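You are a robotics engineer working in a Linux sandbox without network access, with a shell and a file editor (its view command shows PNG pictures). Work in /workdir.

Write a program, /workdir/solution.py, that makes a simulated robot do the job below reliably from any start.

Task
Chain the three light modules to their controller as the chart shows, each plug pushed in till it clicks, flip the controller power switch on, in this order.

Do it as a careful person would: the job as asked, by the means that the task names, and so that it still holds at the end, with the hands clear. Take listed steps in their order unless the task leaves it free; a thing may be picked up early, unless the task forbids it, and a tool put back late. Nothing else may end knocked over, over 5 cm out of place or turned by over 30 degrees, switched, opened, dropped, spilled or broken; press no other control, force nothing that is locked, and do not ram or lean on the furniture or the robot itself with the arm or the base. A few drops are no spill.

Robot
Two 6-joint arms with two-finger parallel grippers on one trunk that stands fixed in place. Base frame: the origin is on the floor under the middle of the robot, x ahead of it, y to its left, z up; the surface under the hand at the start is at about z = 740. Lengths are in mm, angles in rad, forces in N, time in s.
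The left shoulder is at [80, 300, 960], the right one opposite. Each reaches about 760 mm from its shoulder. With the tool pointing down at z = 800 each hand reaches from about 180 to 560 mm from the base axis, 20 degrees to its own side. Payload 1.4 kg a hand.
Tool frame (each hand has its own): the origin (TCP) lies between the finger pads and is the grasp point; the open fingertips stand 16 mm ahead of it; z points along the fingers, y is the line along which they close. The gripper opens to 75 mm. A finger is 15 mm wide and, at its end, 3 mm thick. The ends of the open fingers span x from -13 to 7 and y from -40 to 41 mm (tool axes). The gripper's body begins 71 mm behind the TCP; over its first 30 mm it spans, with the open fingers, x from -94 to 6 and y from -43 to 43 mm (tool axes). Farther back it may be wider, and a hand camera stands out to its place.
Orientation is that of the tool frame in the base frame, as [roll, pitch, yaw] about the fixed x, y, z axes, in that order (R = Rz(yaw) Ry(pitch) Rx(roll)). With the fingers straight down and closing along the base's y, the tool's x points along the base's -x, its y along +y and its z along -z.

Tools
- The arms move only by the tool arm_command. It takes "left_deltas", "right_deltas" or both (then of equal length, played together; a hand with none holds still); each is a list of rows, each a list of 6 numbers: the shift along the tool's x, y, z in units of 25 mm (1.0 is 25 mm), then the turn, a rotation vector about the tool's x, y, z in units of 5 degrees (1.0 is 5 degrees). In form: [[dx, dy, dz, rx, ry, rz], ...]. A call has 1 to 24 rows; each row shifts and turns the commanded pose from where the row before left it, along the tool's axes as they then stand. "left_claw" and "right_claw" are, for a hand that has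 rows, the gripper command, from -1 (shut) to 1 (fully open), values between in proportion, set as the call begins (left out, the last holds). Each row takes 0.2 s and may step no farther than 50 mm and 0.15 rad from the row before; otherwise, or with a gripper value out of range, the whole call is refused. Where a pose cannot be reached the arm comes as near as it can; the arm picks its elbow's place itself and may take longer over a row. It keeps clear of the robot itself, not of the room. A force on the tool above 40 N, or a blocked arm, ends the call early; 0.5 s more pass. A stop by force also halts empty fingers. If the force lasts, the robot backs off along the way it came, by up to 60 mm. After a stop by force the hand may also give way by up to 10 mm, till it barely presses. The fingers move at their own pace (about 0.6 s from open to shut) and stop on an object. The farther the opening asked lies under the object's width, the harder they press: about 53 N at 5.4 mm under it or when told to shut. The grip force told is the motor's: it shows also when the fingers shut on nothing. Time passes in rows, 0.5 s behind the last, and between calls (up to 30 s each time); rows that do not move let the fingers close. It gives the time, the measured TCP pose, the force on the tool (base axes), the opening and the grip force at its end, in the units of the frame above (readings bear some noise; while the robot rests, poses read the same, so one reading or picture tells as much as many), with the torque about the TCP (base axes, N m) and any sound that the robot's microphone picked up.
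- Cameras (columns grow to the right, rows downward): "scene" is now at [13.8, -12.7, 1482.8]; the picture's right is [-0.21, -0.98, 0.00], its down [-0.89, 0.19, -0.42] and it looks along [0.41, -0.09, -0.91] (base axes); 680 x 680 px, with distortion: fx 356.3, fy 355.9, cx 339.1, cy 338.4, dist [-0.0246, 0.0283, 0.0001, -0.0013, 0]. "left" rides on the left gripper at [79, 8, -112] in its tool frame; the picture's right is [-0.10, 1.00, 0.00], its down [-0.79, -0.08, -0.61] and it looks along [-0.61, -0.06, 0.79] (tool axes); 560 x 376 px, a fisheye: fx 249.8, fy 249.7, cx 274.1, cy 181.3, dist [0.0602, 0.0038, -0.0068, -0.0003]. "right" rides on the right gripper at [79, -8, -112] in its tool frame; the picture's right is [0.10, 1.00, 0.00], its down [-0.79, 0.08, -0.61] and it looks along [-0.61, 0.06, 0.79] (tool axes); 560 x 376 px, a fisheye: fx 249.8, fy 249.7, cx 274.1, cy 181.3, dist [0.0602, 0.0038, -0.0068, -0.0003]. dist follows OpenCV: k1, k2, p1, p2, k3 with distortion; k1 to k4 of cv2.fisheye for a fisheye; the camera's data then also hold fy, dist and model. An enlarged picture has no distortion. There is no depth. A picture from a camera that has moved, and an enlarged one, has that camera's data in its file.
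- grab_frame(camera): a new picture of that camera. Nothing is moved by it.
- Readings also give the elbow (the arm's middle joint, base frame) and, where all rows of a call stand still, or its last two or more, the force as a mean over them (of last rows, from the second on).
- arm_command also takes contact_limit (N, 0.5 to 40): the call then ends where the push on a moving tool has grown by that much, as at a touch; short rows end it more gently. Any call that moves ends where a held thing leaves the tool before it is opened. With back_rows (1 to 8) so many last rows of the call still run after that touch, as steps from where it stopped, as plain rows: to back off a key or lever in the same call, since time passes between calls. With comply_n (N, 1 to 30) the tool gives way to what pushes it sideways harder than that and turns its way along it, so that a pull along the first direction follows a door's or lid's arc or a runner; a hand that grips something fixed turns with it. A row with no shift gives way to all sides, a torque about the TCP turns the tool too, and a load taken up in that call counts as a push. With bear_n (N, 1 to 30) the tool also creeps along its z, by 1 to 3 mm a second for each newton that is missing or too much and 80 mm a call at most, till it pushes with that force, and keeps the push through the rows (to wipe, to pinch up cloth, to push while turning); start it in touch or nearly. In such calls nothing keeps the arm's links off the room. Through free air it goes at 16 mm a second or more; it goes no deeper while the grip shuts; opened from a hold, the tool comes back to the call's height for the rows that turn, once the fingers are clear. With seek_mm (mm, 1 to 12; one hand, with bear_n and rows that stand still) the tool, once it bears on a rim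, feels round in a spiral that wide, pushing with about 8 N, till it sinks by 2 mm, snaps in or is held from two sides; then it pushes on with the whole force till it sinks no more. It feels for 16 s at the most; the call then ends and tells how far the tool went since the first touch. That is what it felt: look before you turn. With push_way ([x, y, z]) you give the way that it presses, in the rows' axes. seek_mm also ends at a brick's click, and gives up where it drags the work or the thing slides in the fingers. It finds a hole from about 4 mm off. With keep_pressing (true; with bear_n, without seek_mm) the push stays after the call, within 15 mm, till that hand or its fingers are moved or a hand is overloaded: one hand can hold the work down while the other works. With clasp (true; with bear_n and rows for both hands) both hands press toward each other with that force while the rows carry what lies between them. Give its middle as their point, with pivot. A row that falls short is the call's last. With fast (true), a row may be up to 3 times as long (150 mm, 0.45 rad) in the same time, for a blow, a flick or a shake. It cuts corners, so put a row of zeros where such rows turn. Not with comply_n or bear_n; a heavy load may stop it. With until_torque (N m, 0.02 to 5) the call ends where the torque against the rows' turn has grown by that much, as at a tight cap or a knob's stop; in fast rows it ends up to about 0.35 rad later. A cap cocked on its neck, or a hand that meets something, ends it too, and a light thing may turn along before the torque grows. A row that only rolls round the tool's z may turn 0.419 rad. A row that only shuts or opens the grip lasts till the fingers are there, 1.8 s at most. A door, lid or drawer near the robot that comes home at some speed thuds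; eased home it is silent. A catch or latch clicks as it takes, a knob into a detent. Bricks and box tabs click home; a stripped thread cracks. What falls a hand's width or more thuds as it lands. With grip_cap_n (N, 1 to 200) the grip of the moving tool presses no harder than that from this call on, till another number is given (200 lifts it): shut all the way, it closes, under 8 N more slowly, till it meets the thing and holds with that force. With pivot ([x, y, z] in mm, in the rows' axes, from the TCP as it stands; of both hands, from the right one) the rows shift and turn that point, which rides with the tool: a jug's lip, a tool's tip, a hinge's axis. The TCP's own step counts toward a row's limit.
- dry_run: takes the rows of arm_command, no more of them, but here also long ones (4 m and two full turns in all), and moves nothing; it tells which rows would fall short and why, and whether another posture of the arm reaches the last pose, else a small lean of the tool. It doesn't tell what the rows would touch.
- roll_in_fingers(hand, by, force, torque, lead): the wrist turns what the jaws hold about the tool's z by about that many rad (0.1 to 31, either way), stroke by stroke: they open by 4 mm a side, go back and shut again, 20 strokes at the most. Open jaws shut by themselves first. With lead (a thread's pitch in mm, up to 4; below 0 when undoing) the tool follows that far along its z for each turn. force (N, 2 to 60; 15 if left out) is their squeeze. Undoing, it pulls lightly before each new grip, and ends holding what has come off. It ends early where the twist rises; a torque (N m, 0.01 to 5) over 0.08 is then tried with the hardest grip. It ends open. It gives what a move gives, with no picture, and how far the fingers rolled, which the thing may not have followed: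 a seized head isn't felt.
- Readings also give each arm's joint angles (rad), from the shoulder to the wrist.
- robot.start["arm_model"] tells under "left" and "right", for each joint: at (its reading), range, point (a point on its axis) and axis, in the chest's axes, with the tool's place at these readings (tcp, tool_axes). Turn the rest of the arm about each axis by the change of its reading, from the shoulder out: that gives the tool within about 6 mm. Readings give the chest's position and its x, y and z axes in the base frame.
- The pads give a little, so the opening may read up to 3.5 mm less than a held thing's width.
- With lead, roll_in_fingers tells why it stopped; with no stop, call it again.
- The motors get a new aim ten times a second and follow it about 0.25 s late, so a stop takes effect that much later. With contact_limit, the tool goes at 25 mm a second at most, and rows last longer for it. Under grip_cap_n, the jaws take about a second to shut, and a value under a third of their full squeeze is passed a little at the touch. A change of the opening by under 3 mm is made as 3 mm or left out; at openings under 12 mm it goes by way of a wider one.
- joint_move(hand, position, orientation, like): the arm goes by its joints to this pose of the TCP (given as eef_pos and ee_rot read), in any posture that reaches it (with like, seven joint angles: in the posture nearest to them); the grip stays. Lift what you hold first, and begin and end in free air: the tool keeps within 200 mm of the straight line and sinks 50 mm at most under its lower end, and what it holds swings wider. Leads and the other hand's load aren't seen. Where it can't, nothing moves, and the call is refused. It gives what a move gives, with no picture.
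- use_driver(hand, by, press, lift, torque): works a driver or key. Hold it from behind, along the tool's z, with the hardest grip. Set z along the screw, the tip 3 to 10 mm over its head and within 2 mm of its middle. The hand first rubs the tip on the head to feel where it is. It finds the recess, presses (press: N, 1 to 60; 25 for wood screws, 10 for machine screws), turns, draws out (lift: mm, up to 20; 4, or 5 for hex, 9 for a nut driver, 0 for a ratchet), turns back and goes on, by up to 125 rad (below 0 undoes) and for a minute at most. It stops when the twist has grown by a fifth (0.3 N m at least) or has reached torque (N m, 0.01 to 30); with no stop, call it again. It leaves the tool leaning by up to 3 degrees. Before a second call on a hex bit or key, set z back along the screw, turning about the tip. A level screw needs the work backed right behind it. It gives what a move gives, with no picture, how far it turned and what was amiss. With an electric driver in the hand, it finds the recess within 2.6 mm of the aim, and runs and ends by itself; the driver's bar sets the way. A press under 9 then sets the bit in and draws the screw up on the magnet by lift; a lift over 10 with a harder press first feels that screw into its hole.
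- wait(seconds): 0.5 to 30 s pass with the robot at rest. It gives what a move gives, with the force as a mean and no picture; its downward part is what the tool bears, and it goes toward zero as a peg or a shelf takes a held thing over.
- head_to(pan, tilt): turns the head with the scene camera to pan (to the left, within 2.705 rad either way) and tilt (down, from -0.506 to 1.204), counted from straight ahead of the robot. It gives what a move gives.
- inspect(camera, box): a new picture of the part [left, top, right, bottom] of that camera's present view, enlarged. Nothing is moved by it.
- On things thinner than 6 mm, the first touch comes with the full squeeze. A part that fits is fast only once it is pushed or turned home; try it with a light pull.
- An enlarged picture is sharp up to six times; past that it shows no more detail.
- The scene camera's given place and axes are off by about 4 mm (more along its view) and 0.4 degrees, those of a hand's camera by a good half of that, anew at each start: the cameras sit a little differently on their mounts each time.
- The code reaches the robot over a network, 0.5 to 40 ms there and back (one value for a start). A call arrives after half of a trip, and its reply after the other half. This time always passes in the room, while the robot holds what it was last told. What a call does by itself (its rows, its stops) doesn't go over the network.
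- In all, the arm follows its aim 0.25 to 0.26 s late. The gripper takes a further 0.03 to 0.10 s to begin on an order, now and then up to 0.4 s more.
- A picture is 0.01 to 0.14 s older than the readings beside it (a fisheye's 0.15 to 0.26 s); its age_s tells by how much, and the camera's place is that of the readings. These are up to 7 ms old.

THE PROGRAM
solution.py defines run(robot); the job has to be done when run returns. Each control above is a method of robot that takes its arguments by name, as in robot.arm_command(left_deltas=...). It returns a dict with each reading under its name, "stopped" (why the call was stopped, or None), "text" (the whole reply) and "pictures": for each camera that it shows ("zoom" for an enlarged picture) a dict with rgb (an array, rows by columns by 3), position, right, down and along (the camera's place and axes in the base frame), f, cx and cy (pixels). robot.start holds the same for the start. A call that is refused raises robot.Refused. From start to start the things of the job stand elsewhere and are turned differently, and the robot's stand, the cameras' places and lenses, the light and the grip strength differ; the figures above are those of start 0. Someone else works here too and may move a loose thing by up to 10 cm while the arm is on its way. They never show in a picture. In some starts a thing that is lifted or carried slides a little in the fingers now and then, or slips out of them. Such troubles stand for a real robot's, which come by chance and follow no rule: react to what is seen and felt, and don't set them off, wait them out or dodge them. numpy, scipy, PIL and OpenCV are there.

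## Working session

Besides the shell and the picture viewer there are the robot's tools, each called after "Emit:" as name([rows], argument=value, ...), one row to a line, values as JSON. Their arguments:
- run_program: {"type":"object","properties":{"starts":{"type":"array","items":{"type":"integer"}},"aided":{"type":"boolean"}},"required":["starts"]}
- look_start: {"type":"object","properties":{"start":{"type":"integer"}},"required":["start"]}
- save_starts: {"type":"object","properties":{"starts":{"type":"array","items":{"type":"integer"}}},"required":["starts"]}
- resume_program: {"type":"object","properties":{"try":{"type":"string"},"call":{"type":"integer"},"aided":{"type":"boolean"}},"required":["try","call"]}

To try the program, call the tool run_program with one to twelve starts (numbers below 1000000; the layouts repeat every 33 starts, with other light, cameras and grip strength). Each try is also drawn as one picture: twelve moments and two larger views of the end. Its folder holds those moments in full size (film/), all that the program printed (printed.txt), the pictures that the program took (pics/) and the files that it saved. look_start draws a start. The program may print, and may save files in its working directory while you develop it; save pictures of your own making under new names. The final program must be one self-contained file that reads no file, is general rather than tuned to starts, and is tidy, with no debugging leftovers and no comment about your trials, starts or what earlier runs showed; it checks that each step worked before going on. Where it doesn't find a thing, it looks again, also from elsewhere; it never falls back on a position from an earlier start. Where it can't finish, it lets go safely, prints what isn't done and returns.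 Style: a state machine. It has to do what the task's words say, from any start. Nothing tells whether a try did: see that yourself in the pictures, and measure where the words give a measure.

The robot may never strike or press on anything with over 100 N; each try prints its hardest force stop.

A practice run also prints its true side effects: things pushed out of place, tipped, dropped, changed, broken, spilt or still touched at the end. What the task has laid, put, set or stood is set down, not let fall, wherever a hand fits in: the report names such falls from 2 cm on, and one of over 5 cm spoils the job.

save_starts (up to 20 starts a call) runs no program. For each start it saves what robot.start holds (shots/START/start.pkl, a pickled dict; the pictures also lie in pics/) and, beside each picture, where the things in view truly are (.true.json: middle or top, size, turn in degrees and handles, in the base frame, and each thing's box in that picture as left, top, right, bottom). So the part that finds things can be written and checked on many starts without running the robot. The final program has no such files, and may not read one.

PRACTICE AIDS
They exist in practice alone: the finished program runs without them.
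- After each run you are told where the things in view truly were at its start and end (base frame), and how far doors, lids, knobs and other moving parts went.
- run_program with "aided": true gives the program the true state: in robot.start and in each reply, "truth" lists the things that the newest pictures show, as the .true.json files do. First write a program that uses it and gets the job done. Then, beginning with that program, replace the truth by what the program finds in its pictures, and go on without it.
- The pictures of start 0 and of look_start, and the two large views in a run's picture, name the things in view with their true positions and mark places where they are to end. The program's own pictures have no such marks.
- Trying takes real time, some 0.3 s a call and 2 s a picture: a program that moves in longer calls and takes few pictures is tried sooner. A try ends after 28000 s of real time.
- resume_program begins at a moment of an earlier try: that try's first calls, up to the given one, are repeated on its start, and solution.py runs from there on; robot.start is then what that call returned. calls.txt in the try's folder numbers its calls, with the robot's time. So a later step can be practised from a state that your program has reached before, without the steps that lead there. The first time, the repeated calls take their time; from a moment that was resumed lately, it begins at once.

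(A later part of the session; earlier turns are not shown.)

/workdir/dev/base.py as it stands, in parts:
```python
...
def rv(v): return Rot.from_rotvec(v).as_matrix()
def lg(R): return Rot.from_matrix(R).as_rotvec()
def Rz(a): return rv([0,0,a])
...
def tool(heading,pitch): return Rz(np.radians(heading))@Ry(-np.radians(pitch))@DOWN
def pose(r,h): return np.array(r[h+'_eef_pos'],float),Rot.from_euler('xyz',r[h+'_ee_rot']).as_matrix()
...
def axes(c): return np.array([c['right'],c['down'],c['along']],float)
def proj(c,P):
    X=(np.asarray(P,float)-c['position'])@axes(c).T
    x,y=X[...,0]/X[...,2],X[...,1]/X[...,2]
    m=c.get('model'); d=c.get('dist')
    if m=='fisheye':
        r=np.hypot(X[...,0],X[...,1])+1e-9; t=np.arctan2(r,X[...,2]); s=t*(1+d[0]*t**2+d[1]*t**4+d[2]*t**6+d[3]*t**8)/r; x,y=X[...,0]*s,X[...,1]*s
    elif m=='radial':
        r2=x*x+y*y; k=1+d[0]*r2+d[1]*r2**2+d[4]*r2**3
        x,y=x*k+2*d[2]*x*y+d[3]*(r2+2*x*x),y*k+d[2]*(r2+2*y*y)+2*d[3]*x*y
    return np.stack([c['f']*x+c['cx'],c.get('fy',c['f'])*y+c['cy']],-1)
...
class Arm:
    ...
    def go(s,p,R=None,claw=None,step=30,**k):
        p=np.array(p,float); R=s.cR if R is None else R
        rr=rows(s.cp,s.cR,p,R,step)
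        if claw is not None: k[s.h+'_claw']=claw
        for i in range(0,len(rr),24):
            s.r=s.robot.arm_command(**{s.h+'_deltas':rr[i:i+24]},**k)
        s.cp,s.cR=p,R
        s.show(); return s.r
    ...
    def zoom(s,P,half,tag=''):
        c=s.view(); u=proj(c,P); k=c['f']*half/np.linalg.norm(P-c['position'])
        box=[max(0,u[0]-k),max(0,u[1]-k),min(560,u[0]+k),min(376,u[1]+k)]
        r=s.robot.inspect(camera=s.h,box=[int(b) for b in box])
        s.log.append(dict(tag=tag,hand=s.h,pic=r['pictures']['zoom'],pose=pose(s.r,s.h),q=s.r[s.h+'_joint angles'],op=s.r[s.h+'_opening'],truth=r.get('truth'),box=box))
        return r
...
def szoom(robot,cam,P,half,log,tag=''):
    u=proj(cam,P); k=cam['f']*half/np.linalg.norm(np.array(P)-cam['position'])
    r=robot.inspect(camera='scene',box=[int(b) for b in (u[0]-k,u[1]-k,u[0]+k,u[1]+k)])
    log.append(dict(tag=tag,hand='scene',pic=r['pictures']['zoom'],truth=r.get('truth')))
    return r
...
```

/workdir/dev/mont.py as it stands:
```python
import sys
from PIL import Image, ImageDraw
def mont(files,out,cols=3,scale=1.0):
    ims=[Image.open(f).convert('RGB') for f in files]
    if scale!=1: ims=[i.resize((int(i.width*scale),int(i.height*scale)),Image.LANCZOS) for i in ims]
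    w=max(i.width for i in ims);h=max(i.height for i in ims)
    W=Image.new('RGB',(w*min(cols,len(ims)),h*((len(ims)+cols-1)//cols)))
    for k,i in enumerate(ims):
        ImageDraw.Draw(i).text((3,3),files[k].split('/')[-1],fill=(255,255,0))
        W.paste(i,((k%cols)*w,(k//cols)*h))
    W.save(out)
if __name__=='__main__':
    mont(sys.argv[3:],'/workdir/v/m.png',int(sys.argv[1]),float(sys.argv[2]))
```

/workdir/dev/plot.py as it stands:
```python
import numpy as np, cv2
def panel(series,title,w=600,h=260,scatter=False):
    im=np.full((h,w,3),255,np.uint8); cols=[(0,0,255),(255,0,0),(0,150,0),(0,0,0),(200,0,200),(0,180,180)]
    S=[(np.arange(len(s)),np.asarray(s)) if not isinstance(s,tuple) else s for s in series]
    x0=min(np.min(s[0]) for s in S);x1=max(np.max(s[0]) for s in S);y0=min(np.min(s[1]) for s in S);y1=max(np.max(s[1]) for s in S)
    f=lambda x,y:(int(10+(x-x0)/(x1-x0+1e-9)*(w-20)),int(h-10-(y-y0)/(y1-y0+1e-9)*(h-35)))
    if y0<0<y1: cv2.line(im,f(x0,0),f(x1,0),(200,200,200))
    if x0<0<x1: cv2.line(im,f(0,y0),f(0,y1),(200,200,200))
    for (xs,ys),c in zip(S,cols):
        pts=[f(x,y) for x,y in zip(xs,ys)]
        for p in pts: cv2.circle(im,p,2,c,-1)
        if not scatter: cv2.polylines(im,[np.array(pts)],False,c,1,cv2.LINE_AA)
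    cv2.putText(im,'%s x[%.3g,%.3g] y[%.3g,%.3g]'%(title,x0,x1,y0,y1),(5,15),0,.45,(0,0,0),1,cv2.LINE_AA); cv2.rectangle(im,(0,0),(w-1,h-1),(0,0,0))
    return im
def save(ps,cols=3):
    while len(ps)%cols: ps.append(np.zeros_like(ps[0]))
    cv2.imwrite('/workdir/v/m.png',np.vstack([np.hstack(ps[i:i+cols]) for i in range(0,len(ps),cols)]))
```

View /workdir/v/m.png

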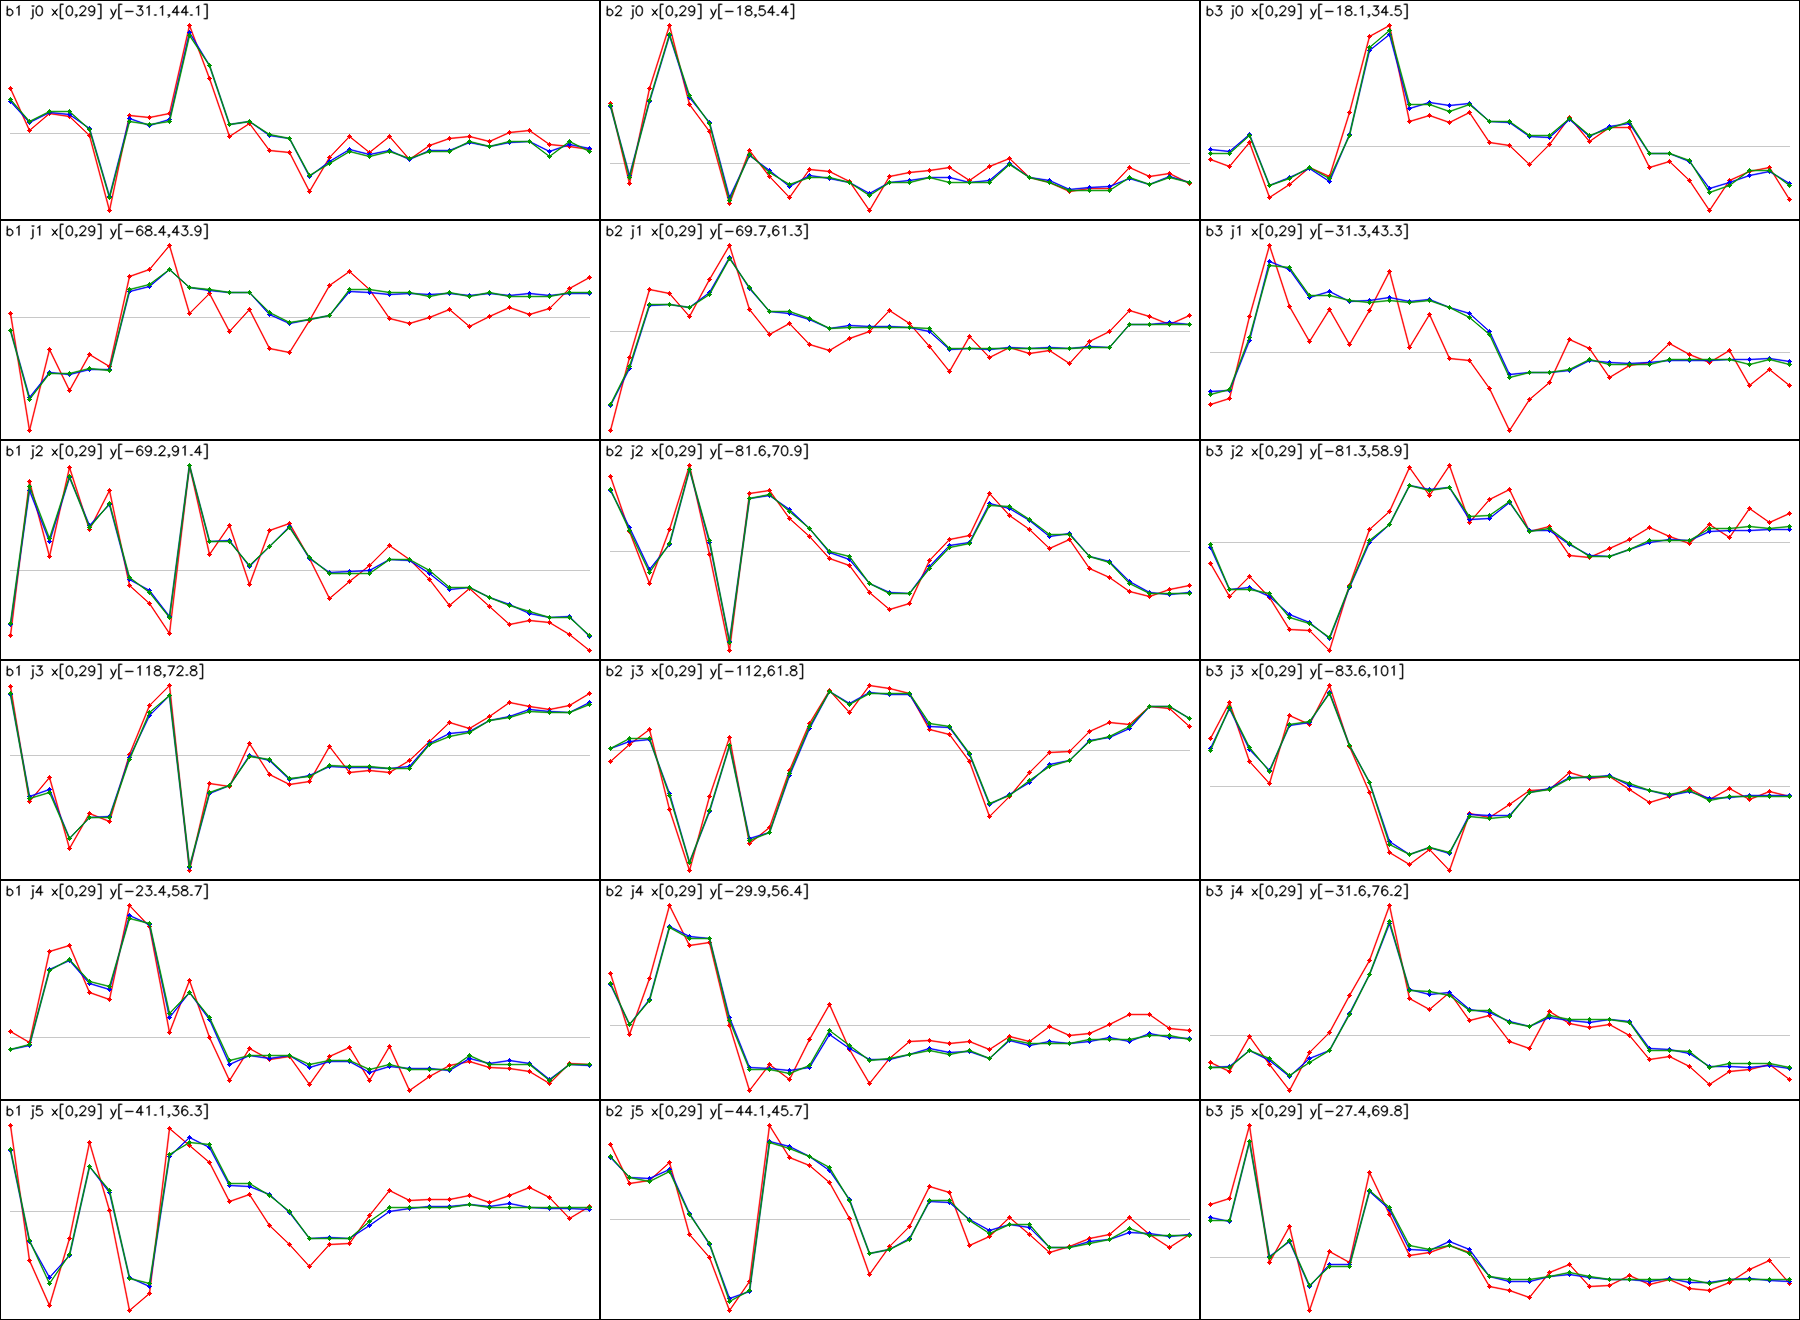

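```bash
cd /workdir
cat > dev/vis.py <<'EOF'
import itertools
from scipy.ndimage import map_coordinates, gaussian_filter1d
def T4(R,p):
    T=np.eye(4);T[:3,:3]=R;T[:3,3]=p;return T
def inv(T): return T4(T[:3,:3].T,-T[:3,:3].T@T[:3,3])
def app(T,P): return np.asarray(P,float)@T[:3,:3].T+T[:3,3]
def sh(x=0,y=0,z=0): return T4(np.eye(3),[x,y,z])
def nudge(T,x,c): 
    R=rv(x[:3]); return T4(R,c-R@c+x[3:])@T
_a=np.linspace(0,np.pi/2,4); _OCT=np.array([[np.cos(u)*np.cos(v),np.sin(u)*np.cos(v),np.sin(v)] for v in _a[:-1] for u in _a]+[[0,0,1]])
_SG=np.array(list(itertools.product((-1,1),repeat=3)))
_t=np.arange(24)*np.pi/12
def ring(x,r): return np.c_[np.full(len(_t),x),r*np.cos(_t),r*np.sin(_t)]
def cuboid(xs,ys,zs): return np.array(list(itertools.product(xs,ys,zs)),float)
BODY=((np.array([14,8,7])-1.95+1.95*_OCT)[None]*_SG[:,None]).reshape(-1,3)
BOOT=np.r_[ring(-14,5.12),ring(-24.1,3.13)]
LATCH=cuboid((0,12.9),(-2.85,2.85),(5,7.64))
CORD=np.r_[ring(-24.1,2.5),ring(-45,4.5)]
TIP=cuboid((14,26),(-5.85,5.85),(-4,4))
def chroma(rgb,col):
    f=rgb.astype(np.float32); r,g,b=f[...,0],f[...,1],f[...,2]
    return {'yellow':(r+g)/2-b,'red':r-(g+b)/2,'blue':b-(r+g)/2}[col]
def hull(u): return cv2.convexHull(u.astype(np.float32),returnPoints=False).ravel()
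def depth_in(poly,u):
    d=np.roll(poly,-1,0)-poly; n=np.c_[d[:,1],-d[:,0]]/np.maximum(np.hypot(*d.T),1e-9)[:,None]
    n*=np.sign(((poly-poly.mean(0))*n).sum(1))[:,None]
    return -((u[:,None]-poly)*n).sum(2).max(1)
def outline(c,T,step=3.):
    ps=[BODY,BOOT,LATCH,CORD]; U=[proj(c,app(T,q)) for q in ps]; H=[hull(u) for u in U]; P=[];N=[]
    for k in range(3):
        h=np.r_[H[k],H[k][0]]; u=U[k][h]; d=np.diff(u,axis=0); ln=np.maximum(np.hypot(*d.T),1e-9); cum=np.r_[0,np.cumsum(ln)]
        s=np.arange(step/2,cum[-1],step); i=np.searchsorted(cum,s)-1; w=((s-cum[i])/ln[i])[:,None]
        v=u[i]+w*d[i]; n=np.c_[d[i,1],-d[i,0]]/ln[i,None]; n*=np.sign(((v-u.mean(0))*n).sum(1))[:,None]
        keep=np.all([depth_in(U[o][H[o]],v)<-1.0 for o in range(4) if o!=k],0)
        q=ps[k][h]; P.append((q[i]*(1-w)+q[i+1]*w)[keep]); N.append(n[keep])
    return np.vstack(P),np.vstack(N)
def edges(g,u,n,reach,floor):
    """rising edge of g along n"""
    st=max(.25,reach/24); s=np.arange(-reach-1,reach+1.01,st); pts=u[:,None]+n[:,None]*s[None,:,None]
    v=map_coordinates(g,[pts[...,1],pts[...,0]],order=1,mode='nearest'); d=gaussian_filter1d(v,max(.5,st)/st,axis=1,order=1,mode='nearest')/st
    k=np.clip((d*(1-.3*(s/(reach+1))**2)).argmax(1),1,len(s)-2); r=np.arange(len(k)); a,b,e=d[r,k-1],d[r,k],d[r,k+1]
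    o=s[k]+st*np.clip(.5*(a-e)/np.minimum(a-2*b+e,-1e-9),-1,1); H,W=g.shape; m=u+n*o[:,None]
    ok=(b>floor)&(abs(o)<reach)&(m>2).all(1)&(m[:,0]<W-3)&(m[:,1]<H-3)
    return m,ok
def solve(obs,T0,x,cen,sig,tol):
    for it in range(6):
        T=nudge(T0,x,cen); Hs=np.diag(1/np.square(sig)); gs=-Hs@x; rs=[]
        for c,P,m,n in obs:
            W=app(T,P); u=proj(c,W); G=np.stack([((proj(c,W+e*.01)-u)*n).sum(1)/.01 for e in np.eye(3)],1)
            J=np.c_[np.cross(W-cen-x[3:],G),G]; r=((m-u)*n).sum(1); w=1/(1+(r/tol)**2)**2/max(tol,.6)**2
            Hs=Hs+J.T@(J*w[:,None]); gs=gs+J.T@(w*r); rs.append(r)
        x=x+np.linalg.solve(Hs,gs)
    return x,np.concatenate(rs),np.linalg.inv(Hs)
def fit_plug(c,col,T0,sig,reaches=(12,8,5,3,2,2)):
    g=-cv2.GaussianBlur(chroma(c['rgb'],col),(0,0),.7); x=np.zeros(6); cen=T0[:3,3]
    for reach in reaches:
        T=nudge(T0,x,cen); P,n=outline(c,T); m,ok=edges(g,proj(c,app(T,P)),n,reach,4)
        x,r,C=solve([(c,P[ok],m[ok],n[ok])],T0,x,cen,sig,reach*.4)
    return nudge(T0,x,cen),(abs(r)<.8).sum()/len(P),C
def mask_of(rgb,col):
    f=cv2.GaussianBlur(rgb,(0,0),1).astype(np.float32); r,g,b=f[...,0],f[...,1],f[...,2]
    if col=='yellow': return (np.minimum(r,g)-b>.3*g+6)&(g>.62*r)&(g<1.2*r)
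    if col=='red': return (r-np.maximum(g,b)>.35*r+6)
    return (b-r>.35*b+6)&(b>g*1.1)
def ray(c,u):
    d=np.r_[(u[0]-c['cx'])/c['f'],(u[1]-c['cy'])/c['f'],1]@axes(c); return d/np.linalg.norm(d)
def snap(c,col,T):
    """shift the guess across the view to where the coloured blob is"""
    m=mask_of(c['rgb'],col).astype(np.float32); u=proj(c,app(T,BODY)); o=np.floor(u.min(0))-12; w,h=(np.ceil(u.max(0))+12-o).astype(int)
    t=np.zeros((h,w),np.float32); cv2.fillConvexPoly(t,np.round(u[hull(u)]-o).astype(np.int32),1)
    t=t*1.5-.5; S=cv2.matchTemplate(np.pad(m,100),t,cv2.TM_CCORR); j,i=np.unravel_index(S.argmax(),S.shape)
    uc=proj(c,T[:3,3])+np.array([i,j])-100-o
    return T4(T[:3,:3],c['position']+ray(c,uc)*np.linalg.norm(T[:3,3]-c['position']))
SOCK=dict(LINE=0,AIN=-115,AOUT=-205,BIN=-315,BOUT=-405,CIN=-515,COUT=-605)
def _face():
    P=[];N=[]
    def rect(y,z,w,h,sg):
        for s in (-1,1):
            for a in np.linspace(-h+1,h-1,int(h*1.3)): P.append([0,y+s*w,z+a]);N.append([0,s*sg,0])
            for a in np.linspace(-w+1,w-1,int(w*1.3)): P.append([0,y+a,z+s*h]);N.append([0,0,s*sg])
    for y in SOCK.values():
        rect(y,0,6.53,4.55,1)
        if y: rect(y,0,10.6,8.69,-1)
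    for y in (-160,-360,-560): rect(y,5.9,13.07,15.15,-1)
    return np.array(P,float),np.array(N,float)
FP,FN=_face()
def face_normals(c,T,P,N):
    u=proj(c,app(T,P)); t=proj(c,app(T,P+np.cross(N,[.5,0,0])))-u; n=np.c_[t[:,1],-t[:,0]]; n/=np.linalg.norm(n,axis=1)[:,None]
    return u,n*np.sign(((proj(c,app(T,P+N*.5))-u)*n).sum(1))[:,None]
def grey(c): return c['rgb'].astype(np.float32).mean(2)
def coarse_face(c,T0,cen,rng):
    g=cv2.GaussianBlur(grey(c),(0,0),2.5); pad=2*rng+1; GX=np.pad(cv2.Sobel(g,-1,1,0)/8,pad);GY=np.pad(cv2.Sobel(g,-1,0,1)/8,pad); H,W=g.shape; best=(-1e9,)
    d=ray(c,proj(c,cen))
    for roll in np.radians([-4,-2,0,2,4]):
        for dd in (-8,0,8):
            x=np.r_[d*roll,d*dd]; T=nudge(T0,x,cen); u,n=face_normals(c,T,FP[::2],FN[::2])
            ok=(u>-rng).all(1)&(u[:,0]<W+rng)&(u[:,1]<H+rng); S=0
            for (a,b),m in zip(np.round(u[ok]).astype(int)+pad,n[ok]):
                S=S+np.clip(GX[b-rng:b+rng+1:2,a-rng:a+rng+1:2]*m[0]+GY[b-rng:b+rng+1:2,a-rng:a+rng+1:2]*m[1],-4,4)
            if np.max(S)>best[0]:
                j,i=np.unravel_index(np.argmax(S),S.shape); best=(S.max(),x,np.array([2*i-rng,2*j-rng]))
    _,x,du=best; p=cen+x[3:]; x[3:]=c['position']+ray(c,proj(c,p)+du)*np.linalg.norm(p-c['position'])-cen
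    return x
def fit_face(cs,T0,cen,sig,rng=0,reaches=(6,4,3,2,2)):
    x=coarse_face(cs[0],T0,cen,rng) if rng else np.zeros(6); G=[cv2.GaussianBlur(grey(c),(0,0),.7) for c in cs]
    for it,reach in enumerate(reaches):
        obs=[];T=nudge(T0,x,cen)
        for c,g in list(zip(cs,G))[:1 if it<2 else None]:
            u,n=face_normals(c,T,FP,FN); m,ok=edges(g,u,n,reach,6); obs.append((c,FP[ok],m[ok],n[ok]))
        x,r,C=solve(obs,T0,x,cen,sig,reach*.4)
    return nudge(T0,x,cen),(abs(r)<.6).sum(),C
def d6(T): return np.r_[T[:3,3],np.degrees(lg(T[:3,:3]))]
def draw(c,name,plug=None,rail=None):
    im=cv2.resize(c['rgb'],None,fx=2,fy=2,interpolation=cv2.INTER_CUBIC); P=[]
    if plug is not None: P+=[(u,(0,255,0)) for u in proj(c,app(plug,np.r_[outline(c,plug)[0],TIP[4:]]))]
    if rail is not None: P+=[(u,(255,0,255)) for u in proj(c,app(rail,FP))]
    for u,k in P:
        if abs(u).max()<3000: cv2.circle(im,tuple(np.round(u*2+.5).astype(int)),1,k,-1)
    cv2.imwrite(name,im[...,::-1])
EOF
cat > dev/t4.py <<'EOF'
def run(robot):
    log=[];A=np.array
    L=Arm(robot,'left',log);R=Arm(robot,'right',log)
    sc=robot.start['pictures']['scene']
    tr=robot.start['truth']
    def plugs(r): return [(t['name'][0],t['centre'],t.get('yaw'),t.get('tilt'),t.get('foot_top_z')) for t in r['truth'] if 'plug' in t['name']]
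    sw=[t for t in tr if 'switch' in t['name']][0]['centre']; rail=sh(sw[0]-45,sw[1]-60,770)
    # side view of the left hand
    L.go([400,60,860],tool(0,0),claw=-.6); R.go([400,-130,870],tool(90,45))
    R.zoom(A([410,60,890.]),60,'side'); R.zoom(A([400,60,930.]),150,'side2')
    R.go([400,-350,880],tool(0,0))
    t=[t for t in tr if t['name']=='yellow plug'][1]
    Rp=Rz(np.radians(t['yaw']+90)); P=T4(Rp,A(t['centre'])-Rp[:,0]*1.5)
    G=T4(tool(0,25),[-6,0,6])
    a=R if False else L
    def tcp(): p,Q=pose(a.r,a.h); return T4(Q,p)
    def to(T,**k): return a.go(T[:3,3],T[:3,:3],**k)
    def by(T,**k):
        M=T@inv(tcp())@T4(a.cR,a.cp); return to(M,**k)
    L.go([400,300,880],tool(0,0)); a=R
    a.go([420,-200,880],tool(0,0))
    n=0
    for up in (50,15):
        to(P@sh(0,0,up)@G,claw=-.1)
        c=a.zoom(P[:3,3],35)['pictures']['zoom']
        P,q,C=fit_plug(c,'yellow',snap(c,'yellow',P),[.06]*3+[10]*3); print('plug',d6(P),q,np.sqrt(np.diag(C))*([57]*3+[1]*3)); draw(c,'d%02d.png'%n,P);n+=1
    to(P@G,step=5)
    c=a.zoom(P[:3,3],35)['pictures']['zoom']
    P,q,C=fit_plug(c,'yellow',snap(c,'yellow',P),[.06]*3+[10]*3); print('tcp in plug',d6(inv(P)@tcp()@inv(T4(G[:3,:3],[0,0,0]))),q); draw(c,'d%02d.png'%n,P);n+=1
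    a.go(a.cp,claw=-1); a.go(a.cp)
    H=inv(tcp())@P
    def inhand():
        nonlocal H,n
        P=tcp()@H; c=a.zoom(P[:3,3]+P[:3,0]*8,35)['pictures']['zoom']
        P,q,C=fit_plug(c,'yellow',snap(c,'yellow',P),[.1]*3+[5]*3); H=inv(tcp())@P
        print('tcp in plug',d6(inv(H)@inv(T4(G[:3,:3],[0,0,0]))),q,np.sqrt(np.diag(C))*([57]*3+[1]*3)); return c,P
    c,P=inhand(); draw(c,'d%02d.png'%n,P);n+=1
    a.go(a.cp+[0,0,30],step=10)
    c,P=inhand(); draw(c,'d%02d.png'%n,P);n+=1
    S=sh(0,SOCK['AIN'],0)
    to(rail@S@sh(-27-30,0,5)@inv(H),step=15)
    print(plugs(szoom(robot,sc,[430,0,750],200,log)))
    rng=60
    for gap in (20,10,5,None):
        w=a.zoom(app(rail@S,[0,-30,0]),100)['pictures']['zoom']; c,P=inhand()
        rail,q,C=fit_face([w,c],rail,app(rail@S,[0,0,0]),[.06]*3+[10]*3,rng); rng=16
        print('rail',d6(rail),q,np.sqrt(np.diag(C))*([57]*3+[1]*3),'\n   TIP',d6(inv(rail@S)@P@sh(27)))
        draw(w,'d%02d.png'%n,P,rail);n+=1;draw(c,'d%02d.png'%n,P,rail);n+=1
        if gap: by(rail@S@sh(-27-gap,0,0)@inv(H),step=3)
    for i in range(8):
        a.go(a.cp+rail[:3,0]*4,step=2)
        w=a.zoom(app(rail@S,[0,-30,0]),100)['pictures']['zoom']; c,P=inhand()
        rail,q,C=fit_face([w,c],rail,app(rail@S,[0,0,0]),[.06]*3+[10]*3,rng)
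        print('   TIP',d6(inv(rail@S)@P@sh(27)),q)
        draw(c,'d%02d.png'%n,P,rail);n+=1
    print(plugs(szoom(robot,sc,[430,0,750],200,log)))
    pickle.dump(log,open('out.pkl','wb'))
    print(' '*3000)
EOF
cat dev/base.py dev/vis.py dev/t4.py > solution.py
```

```text
(no output)
```

Emit:
run_program(starts=[0], aided=true)

```text
start 0: the program ran to its end; ended at 41 s after 56 calls; force stops 0; side effects: wj yellow lead b is still touched; picture: runs/007_start0/film.png
truly, at the start (base frame, mm): yellow patch lead middle [371.0, -136.0, 743.0]; yellow plug middle [326.0, -40.0, 747.0], turned -3.0 degrees; yellow plug middle [426.0, -45.0, 747.0], turned -3.0 degrees; blue patch lead middle [409.0, -346.0, 743.0]; blue plug middle [426.0, -451.0, 747.0], turned 161.0 degrees; blue plug middle [331.0, -418.0, 747.0], turned 161.0 degrees; red patch lead middle [336.0, 43.0, 743.0]; red plug middle [335.0, 149.0, 747.0], turned -27.0 degrees; red plug middle [423.0, 103.0, 747.0], turned -27.0 degrees; controller power switch middle [555.0, 220.0, 819.0], turned to -7.0 degrees (shut -7.0, open 7.0); wiring chart middle [758.0, -177.0, 873.0], turned -87.0 degrees
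truly, at the end (base frame, mm): yellow patch lead middle [330.0, 36.0, 738.0]; yellow plug middle [267.0, 51.0, 610.0], turned 14.0 degrees; yellow plug middle [482.0, 45.0, 777.0], turned -89.0 degrees; blue patch lead middle [409.0, -346.0, 743.0]; blue plug middle [426.0, -451.0, 747.0], turned 161.0 degrees; blue plug middle [331.0, -418.0, 747.0], turned 161.0 degrees; red patch lead middle [337.0, 42.0, 743.0]; red plug middle [335.0, 149.0, 747.0], turned -27.0 degrees; red plug middle [423.0, 103.0, 747.0], turned -27.0 degrees; controller power switch middle [555.0, 220.0, 819.0], turned to -7.0 degrees (shut -7.0, open 7.0); wiring chart middle [758.0, -177.0, 873.0], turned -87.0 degrees
truly, parts that move: controller power switch turns from -7 (shut) to 7 (open) degrees: -7 at the start, -7 to -7 on the way, -7 at the end
```

```bash
cd /workdir; d=$(ls -d runs/* | tail -1); cat $d/printed.txt | sed 's/ *$//'; python3 dev/mont.py 4 0.45 $d/d0[0-6].png $d/d1[0-9].png
```

```text
 l t 2.4 at [400.5  60.2 862.9] err [0.5 0.2 2.9] [-0.32 -0.57 -0.38] F [-5.5, 3.2, 0.3] op 15.4 0.0 None []
 r t 5.9 at [ 399.4 -133.9  870.3] err [-0.6 -3.9  0.3] [-0.48  0.15 -0.67] F [-2.1, -0.9, 0.5] op 75.0 0.0 None []
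 r t 9.5 at [ 399.8 -347.5  882.5] err [-0.2  2.5  2.5] [ 0.27 -0.4   0.72] F [-6.3, 0.3, -0.7] op 75.0 0.1 None []
 l t 11.8 at [400.6 301.6 875.3] err [ 0.6  1.6 -4.7] [0.43 0.92 0.37] F [5.4, -0.4, 0.1] op 15.4 0.1 None []
 r t 13.6 at [ 419.2 -199.3  882.6] err [-0.8  0.7  2.6] [ 0.89 -0.28  0.27] F [-8.5, -2.2, -1.5] op 75.0 0.0 None []
 r t 16.9 at [426.5 -56.  807.2] err [ 0.89 -3.51  4.2 ] [-0.32 -0.27 -1.04] F [-0.5, -0.6, 0.7] op 33.5 0.0 None []
plug [424.31 -44.99 752.44   3.27  -0.69  87.33] 0.974025974025974 [0.23 0.17 0.06 0.01 0.13 0.12]
 r t 17.8 at [425.2 -50.4 778.5] err [0.59 1.53 5.35] [-0.26 -0.8  -0.26] F [0.8, 1.3, 2.8] op 33.5 0.1 None []
plug [423.89 -50.3  747.71   3.58  -0.41  86.41] 0.9864864864864865 [0.24 0.17 0.06 0.01 0.18 0.14]
 r t 19.5 at [426.  -54.9 759. ] err [2.29 1.65 5.56] [-0.04 -0.86  0.09] F [-1.1, 0.5, 1.7] op 33.5 0.1 None []
tcp in plug [-3.08 -0.48  7.76 -0.98 -0.3   0.24] 0.985
 r t 20.6 at [426.2 -55.3 759.2] err [2.49 1.25 5.76] [ 0.13 -0.77  0.03] F [-0.9, 0.5, 2.1] op 15.3 53.1 None []
 r t 21.3 at [426.2 -55.3 759.2] err [2.49 1.25 5.76] [ 0.13 -0.77  0.03] F [-0.9, -0.1, 1.1] op 15.3 52.9 None []
tcp in plug [-3.09 -0.23  7.07 -0.8  -0.62 -0.12] 0.7524271844660194 [0.16 0.17 0.08 0.02 0.16 0.09]
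 r t 22.6 at [418.7 -59.8 772.2] err [ -5.01  -3.25 -11.24] [-0.92  1.05  0.12] F [-0.7, 0.0, -2.5] op 15.3 52.5 None []
tcp in plug [-2.88 -0.42  6.86 -0.74 -0.56 -0.05] 0.7391304347826086 [0.16 0.16 0.08 0.02 0.15 0.09]
 r t 26.0 at [450.7  42.6 784.4] err [ 0.58 -1.98  2.54] [0.29 0.47 0.33] F [0.4, 0.8, -0.8] op 15.3 52.8 None []
[('y', [328.0, 23.0, 600.0], 13.0, 32, [573.0, 627.0]), ('y', [460.0, 43.0, 773.0], -89.0, 92, [765.0, 781.0]), ('b', [426.0, -451.0, 747.0], 161.0, 90, [740.0, 754.0]), ('b', [331.0, -418.0, 747.0], 161.0, 90, [740.0, 754.0]), ('r', [335.0, 149.0, 747.0], -27.0, 90, [740.0, 754.0]), ('r', [423.0, 103.0, 747.0], -27.0, 90, [740.0, 754.0])]
tcp in plug [-3.66 -1.96  7.46 -0.81 -0.41 -0.19] 0.7303921568627451 [0.17 0.16 0.07 0.15 0.02 0.1 ]
rail [500.29 161.09 781.87   1.68   0.62  -0.19] 224 [0.08 0.34 0.17 0.22 0.03 0.09]
   TIP [-18.56  -1.4   -1.87  -1.32  -0.3    0.66]
 r t 27.1 at [448.6  43.  782.1] err [-0.13 -3.17 -1.85] [-0.65  0.44  0.47] F [2.4, 2.1, 1.1] op 15.3 53.6 None []
tcp in plug [-3.88 -1.24  7.46 -0.66 -0.42 -0.03] 0.7281553398058253 [0.17 0.2  0.07 0.2  0.02 0.13]
rail [500.   160.73 781.54   1.68   0.93  -0.22] 184 [0.11 0.53 0.25 0.3  0.04 0.14]
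   TIP [-20.04  -1.78  -4.13  -1.1   -0.32   0.  ]
 r t 28.7 at [455.1  47.7 789.7] err [-3.8   0.09  1.52] [-0.5  -0.13  0.27] F [-4.7, -4.2, -0.1] op 15.1 52.4 None []
tcp in plug [-4.2  -1.34  7.07 -0.8  -0.37 -0.07] 0.7330097087378641 [0.16 0.19 0.08 0.2  0.02 0.13]
rail [502.07 159.11 782.12   1.71   1.62  -0.04] 218 [0.07 0.39 0.15 0.21 0.03 0.1 ]
   TIP [-15.78   5.01   3.22   0.26  -1.3   -0.32]
 r t 30.5 at [466.9  42.5 786.6] err [-2.83 -0.04  1.48] [-0.01 -0.28 -0.29] F [-7.5, -6.0, 0.2] op 15.1 53.3 None []
tcp in plug [-4.36 -1.21  7.19 -0.69 -0.31 -0.02] 0.7378640776699029 [0.17 0.2  0.07 0.2  0.02 0.13]
rail [503.   158.54 780.94   1.74   2.04  -0.29] 220 [0.07 0.43 0.14 0.18 0.02 0.09]
   TIP [-4.31  0.05  1.09  0.35 -0.65 -0.34]
 r t 31.9 at [470.3  42.9 787.7] err [-3.42  0.38  2.72] [-0.02 -0.39 -0.29] F [-4.8, -3.5, 0.1] op 15.1 52.8 None []
tcp in plug [-4.44 -1.55  7.47 -0.68 -0.25  0.1 ] 0.7307692307692307 [0.17 0.19 0.07 0.19 0.02 0.13]
   TIP [-0.36  0.49  0.7   0.41 -0.36 -0.38] 224
 r t 33.4 at [473.3  42.5 787.1] err [-4.42  0.    2.23] [-0.12 -0.11 -0.22] F [-8.8, -7.2, 0.8] op 15.1 52.6 None []
tcp in plug [-4.17 -1.39  7.45 -0.64 -0.45  0.09] 0.7378640776699029 [0.17 0.2  0.08 0.2  0.02 0.14]
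   TIP [ 0.77  0.45  0.55  0.52 -0.13  0.29] 214
 r t 34.8 at [473.8  42.6 787.6] err [-7.92  0.17  2.86] [-0.37  0.41 -0.16] F [-6.4, -3.3, 1.0] op 15.1 53.0 None []
tcp in plug [-4.26 -1.32  7.68 -0.62 -0.3   0.05] 0.7378640776699029 [0.17 0.2  0.07 0.2  0.02 0.14]
   TIP [1.19 0.53 0.45 0.18 0.26 0.37] 219
 r t 36.1 at [474.5  42.3 788. ] err [-11.22  -0.07   3.39] [-0.57  1.1   0.38] F [-7.5, -3.8, 2.6] op 15.1 52.6 None []
tcp in plug [-4.67 -1.43  7.5  -0.54 -0.3   0.13] 0.7355769230769231 [0.17 0.19 0.07 0.19 0.02 0.13]
   TIP [ 1.99  0.62  0.24 -0.14  1.11  0.75] 220
 r t 37.3 at [474.9  41.9 788.2] err [-14.81  -0.4    3.71] [-0.94  1.9   0.7 ] F [-12.0, -7.4, 1.4] op 15.1 53.1 None []
tcp in plug [-4.57 -1.75  7.61 -0.54 -0.24  0.16] 0.7259615384615384 [0.17 0.19 0.07 0.19 0.02 0.14]
   TIP [ 2.16  0.6   0.18 -0.56  1.56  0.89] 218
 r t 38.6 at [475.3  42.  788.6] err [-18.41  -0.25   4.24] [-1.21  2.42  0.83] F [-9.4, -4.5, 2.7] op 15.1 52.7 None []
tcp in plug [-4.16 -1.3   7.5  -0.59 -0.22  0.11] 0.7403846153846154 [0.17 0.21 0.07 0.19 0.02 0.14]
   TIP [ 2.    0.6   0.29 -0.79  2.19  1.2 ] 221
 r t 39.8 at [475.8  41.8 789.1] err [-21.91  -0.38   4.87] [-1.44  3.1   1.14] F [-9.5, -4.9, 2.7] op 15.1 53.1 None []
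tcp in plug [-4.11 -1.17  7.53 -0.57 -0.36  0.17] 0.7330097087378641 [0.17 0.2  0.07 0.19 0.02 0.14]
   TIP [ 1.86  0.6   0.39 -0.99  2.97  1.61] 217
 r t 41.0 at [476.   41.6 789.4] err [-25.71  -0.51   5.31] [-1.72  3.73  1.22] F [-9.7, -5.1, 3.0] op 15.1 52.9 None []
tcp in plug [-4.44 -1.04  7.54 -0.57 -0.22  0.11] 0.7378640776699029 [0.17 0.21 0.07 0.19 0.02 0.15]
   TIP [ 1.84  0.6   0.5  -1.24  3.32  1.86] 217
[('y', [267.0, 51.0, 610.0], 14.0, 3, [584.0, 636.0]), ('y', [482.0, 45.0, 777.0], -89.0, 87, [769.0, 786.0]), ('b', [426.0, -451.0, 747.0], 161.0, 90, [740.0, 754.0]), ('b', [331.0, -418.0, 747.0], 161.0, 90, [740.0, 754.0]), ('r', [335.0, 149.0, 747.0], -27.0, 90, [740.0, 754.0]), ('r', [423.0, 103.0, 747.0], -27.0, 90, [740.0, 754.0])]
```

View /workdir/v/m.png

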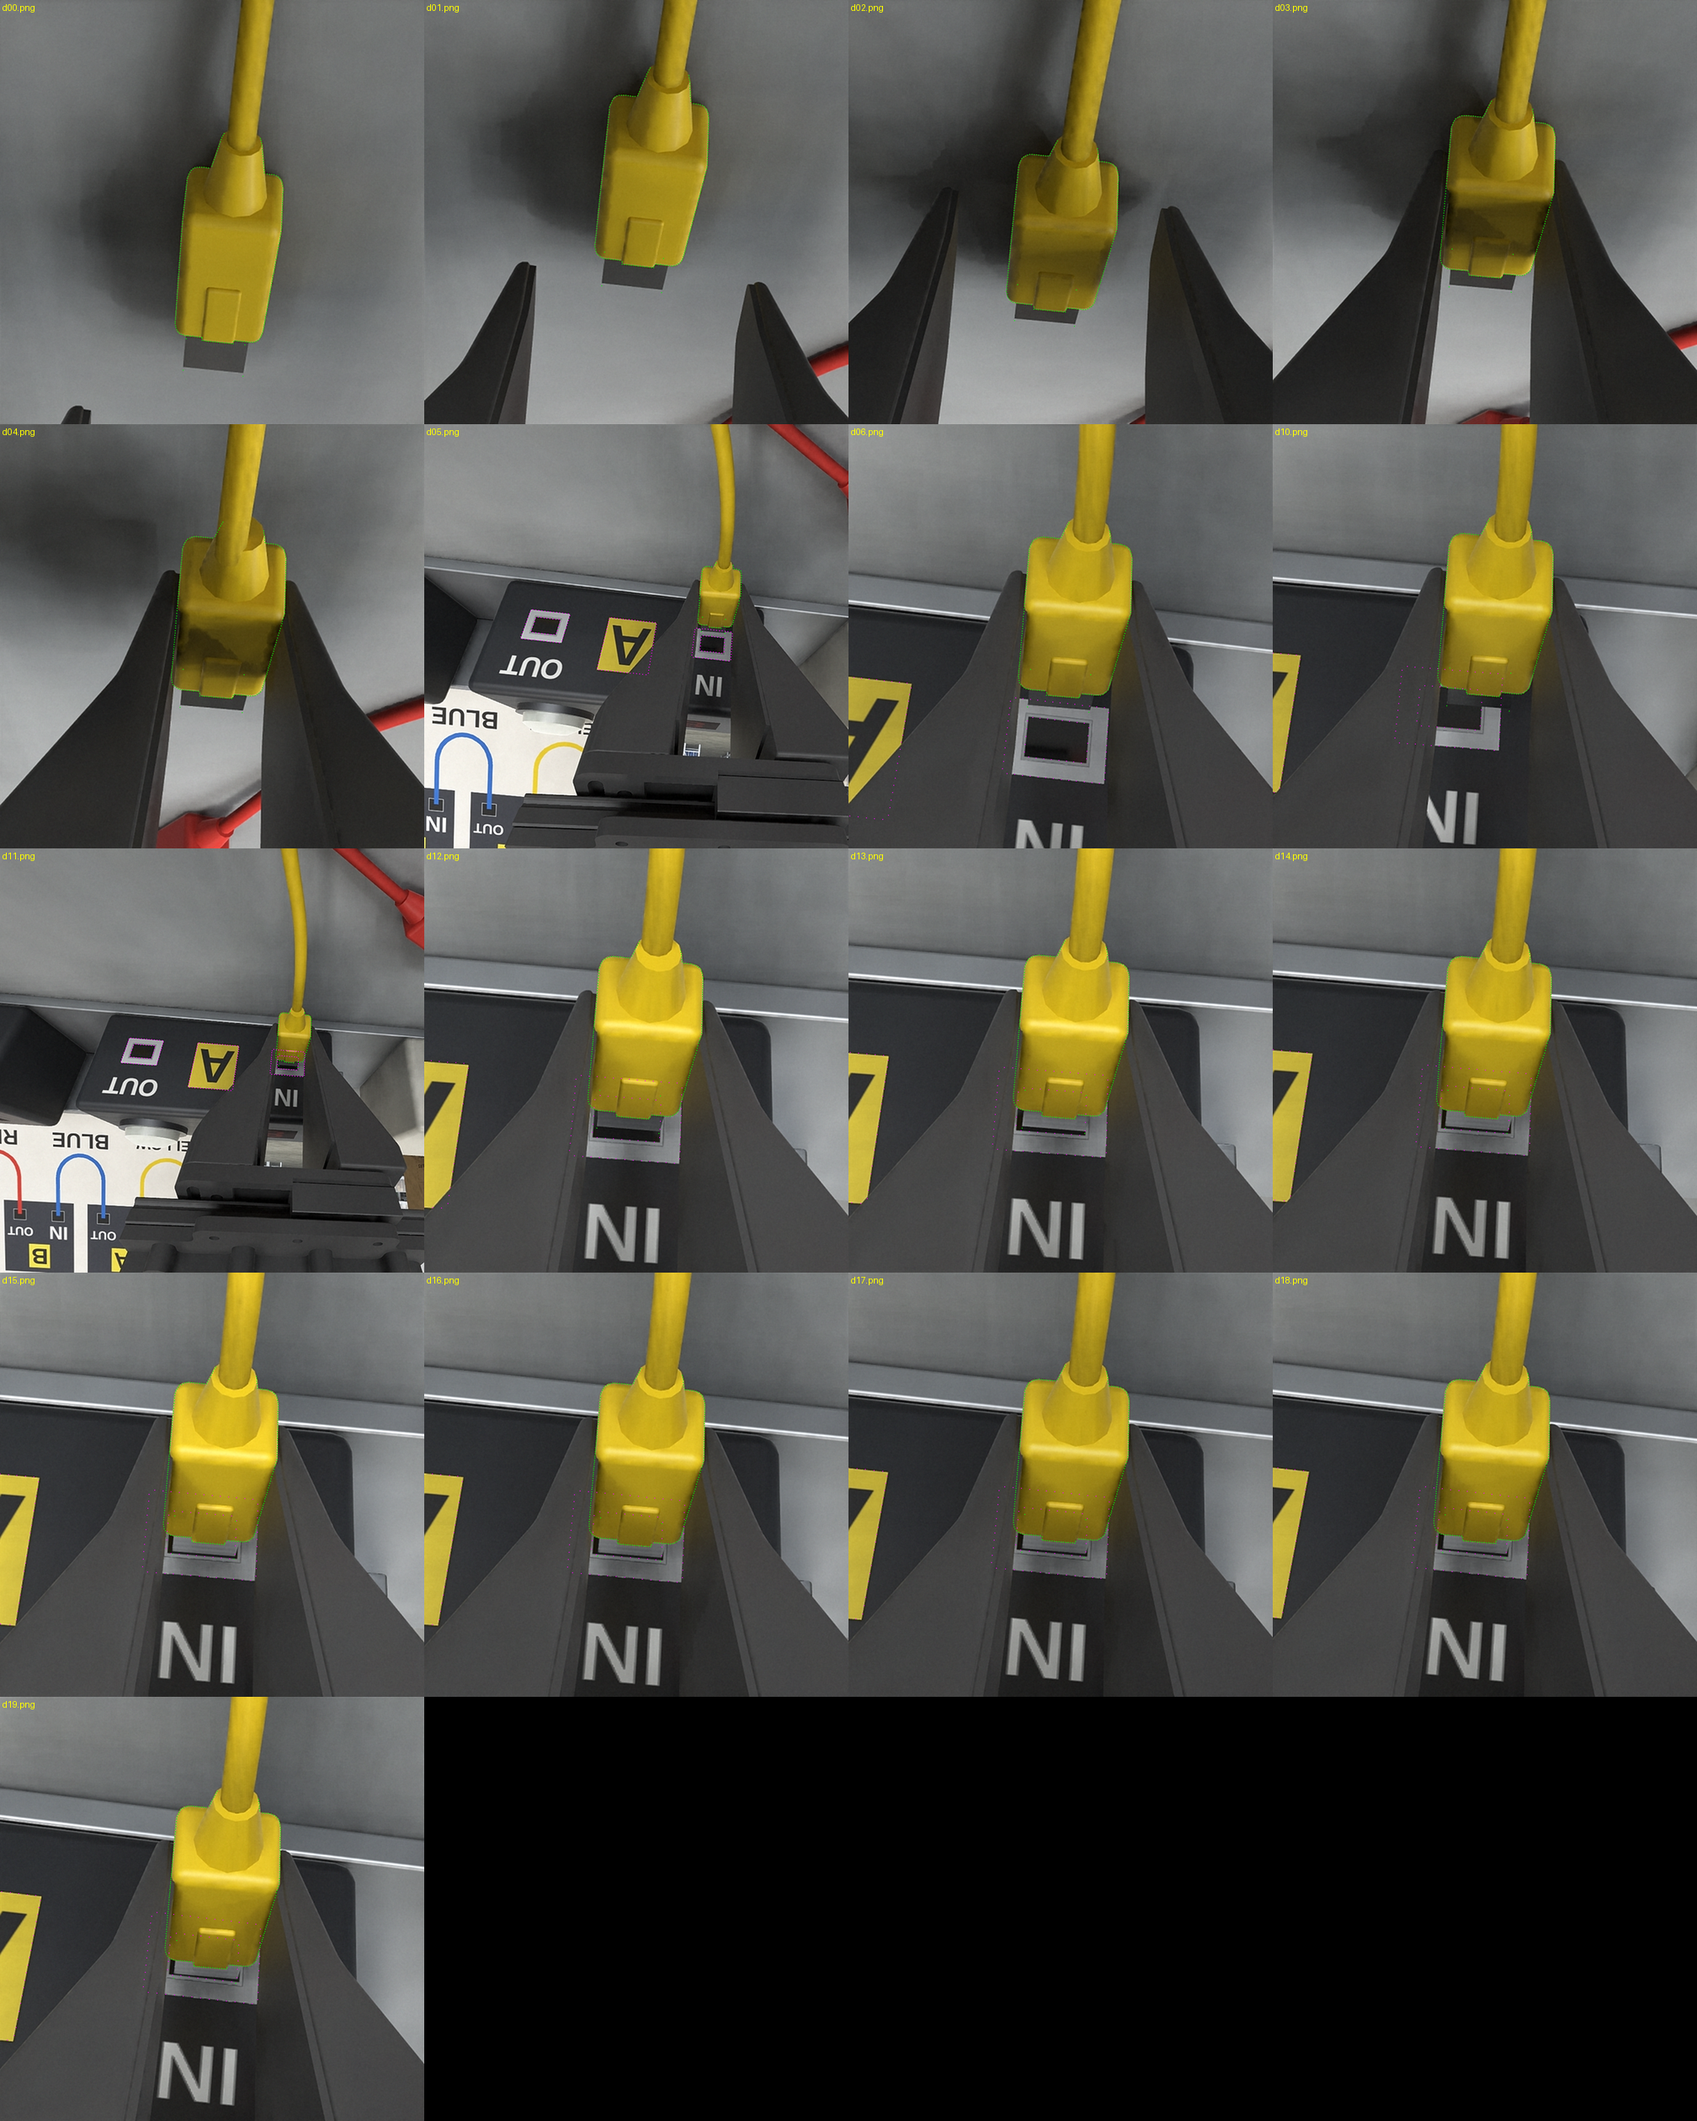

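```bash
cd /workdir; d=runs/007_start0; cat $d/calls.txt | tr '\n' ';'; python3 - <<'EOF'
exec(open('/workdir/dev/base.py').read())
log=pickle.load(open('runs/007_start0/out.pkl','rb'))
ims=[]
for l in log[:2]:
    c=l['pic']; im=cv2.resize(c['rgb'],None,fx=1.5,fy=1.5); im=(255*(im/255.)**.6).astype(np.uint8)
    for x in range(300,500,10):
        for z in range(830,1100,10):
            u=proj(c,[x,52,z])*1.5; cv2.circle(im,tuple(np.round(u).astype(int)),3 if (x==400 and z==860) else 1,(255,0,0),-1)
    ims.append(im[::-1,::-1])
sc=[cv2.resize(l['pic']['rgb'],(840,840)) for l in log if l['hand']=='scene']
cv2.imwrite('v/m.png',np.vstack([np.hstack(ims),np.hstack(sc)])[...,::-1])
EOF
```

```text
1 2.4 s arm_command;2 5.9 s arm_command;3 5.9 s inspect;4 6.0 s inspect;5 9.5 s arm_command;6 11.8 s arm_command;7 13.6 s arm_command;8 16.9 s arm_command;9 17.0 s inspect;10 17.8 s arm_command;11 17.8 s inspect;12 19.5 s arm_command;13 19.5 s inspect;14 20.6 s arm_command;15 21.3 s arm_command;16 21.3 s inspect;17 22.6 s arm_command;18 22.6 s inspect;19 26.0 s arm_command;20 26.0 s inspect;21 26.1 s inspect;22 26.1 s inspect;23 27.1 s arm_command;24 27.1 s inspect;25 27.1 s inspect;26 28.7 s arm_command;27 28.7 s inspect;28 28.8 s inspect;29 30.5 s arm_command;30 30.6 s inspect;31 30.6 s inspect;32 31.9 s arm_command;33 32.0 s inspect;34 32.0 s inspect;35 33.4 s arm_command;36 33.4 s inspect;37 33.5 s inspect;38 34.8 s arm_command;39 34.8 s inspect;40 34.8 s inspect;41 36.1 s arm_command;42 36.1 s inspect;43 36.2 s inspect;44 37.3 s arm_command;45 37.3 s inspect;46 37.3 s inspect;47 38.6 s arm_command;48 38.7 s inspect;49 38.7 s inspect;50 39.8 s arm_command;51 39.8 s inspect;52 39.9 s inspect;53 41.0 s arm_command;54 41.0 s inspect;55 41.0 s inspect;56 41.2 s inspect;
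```

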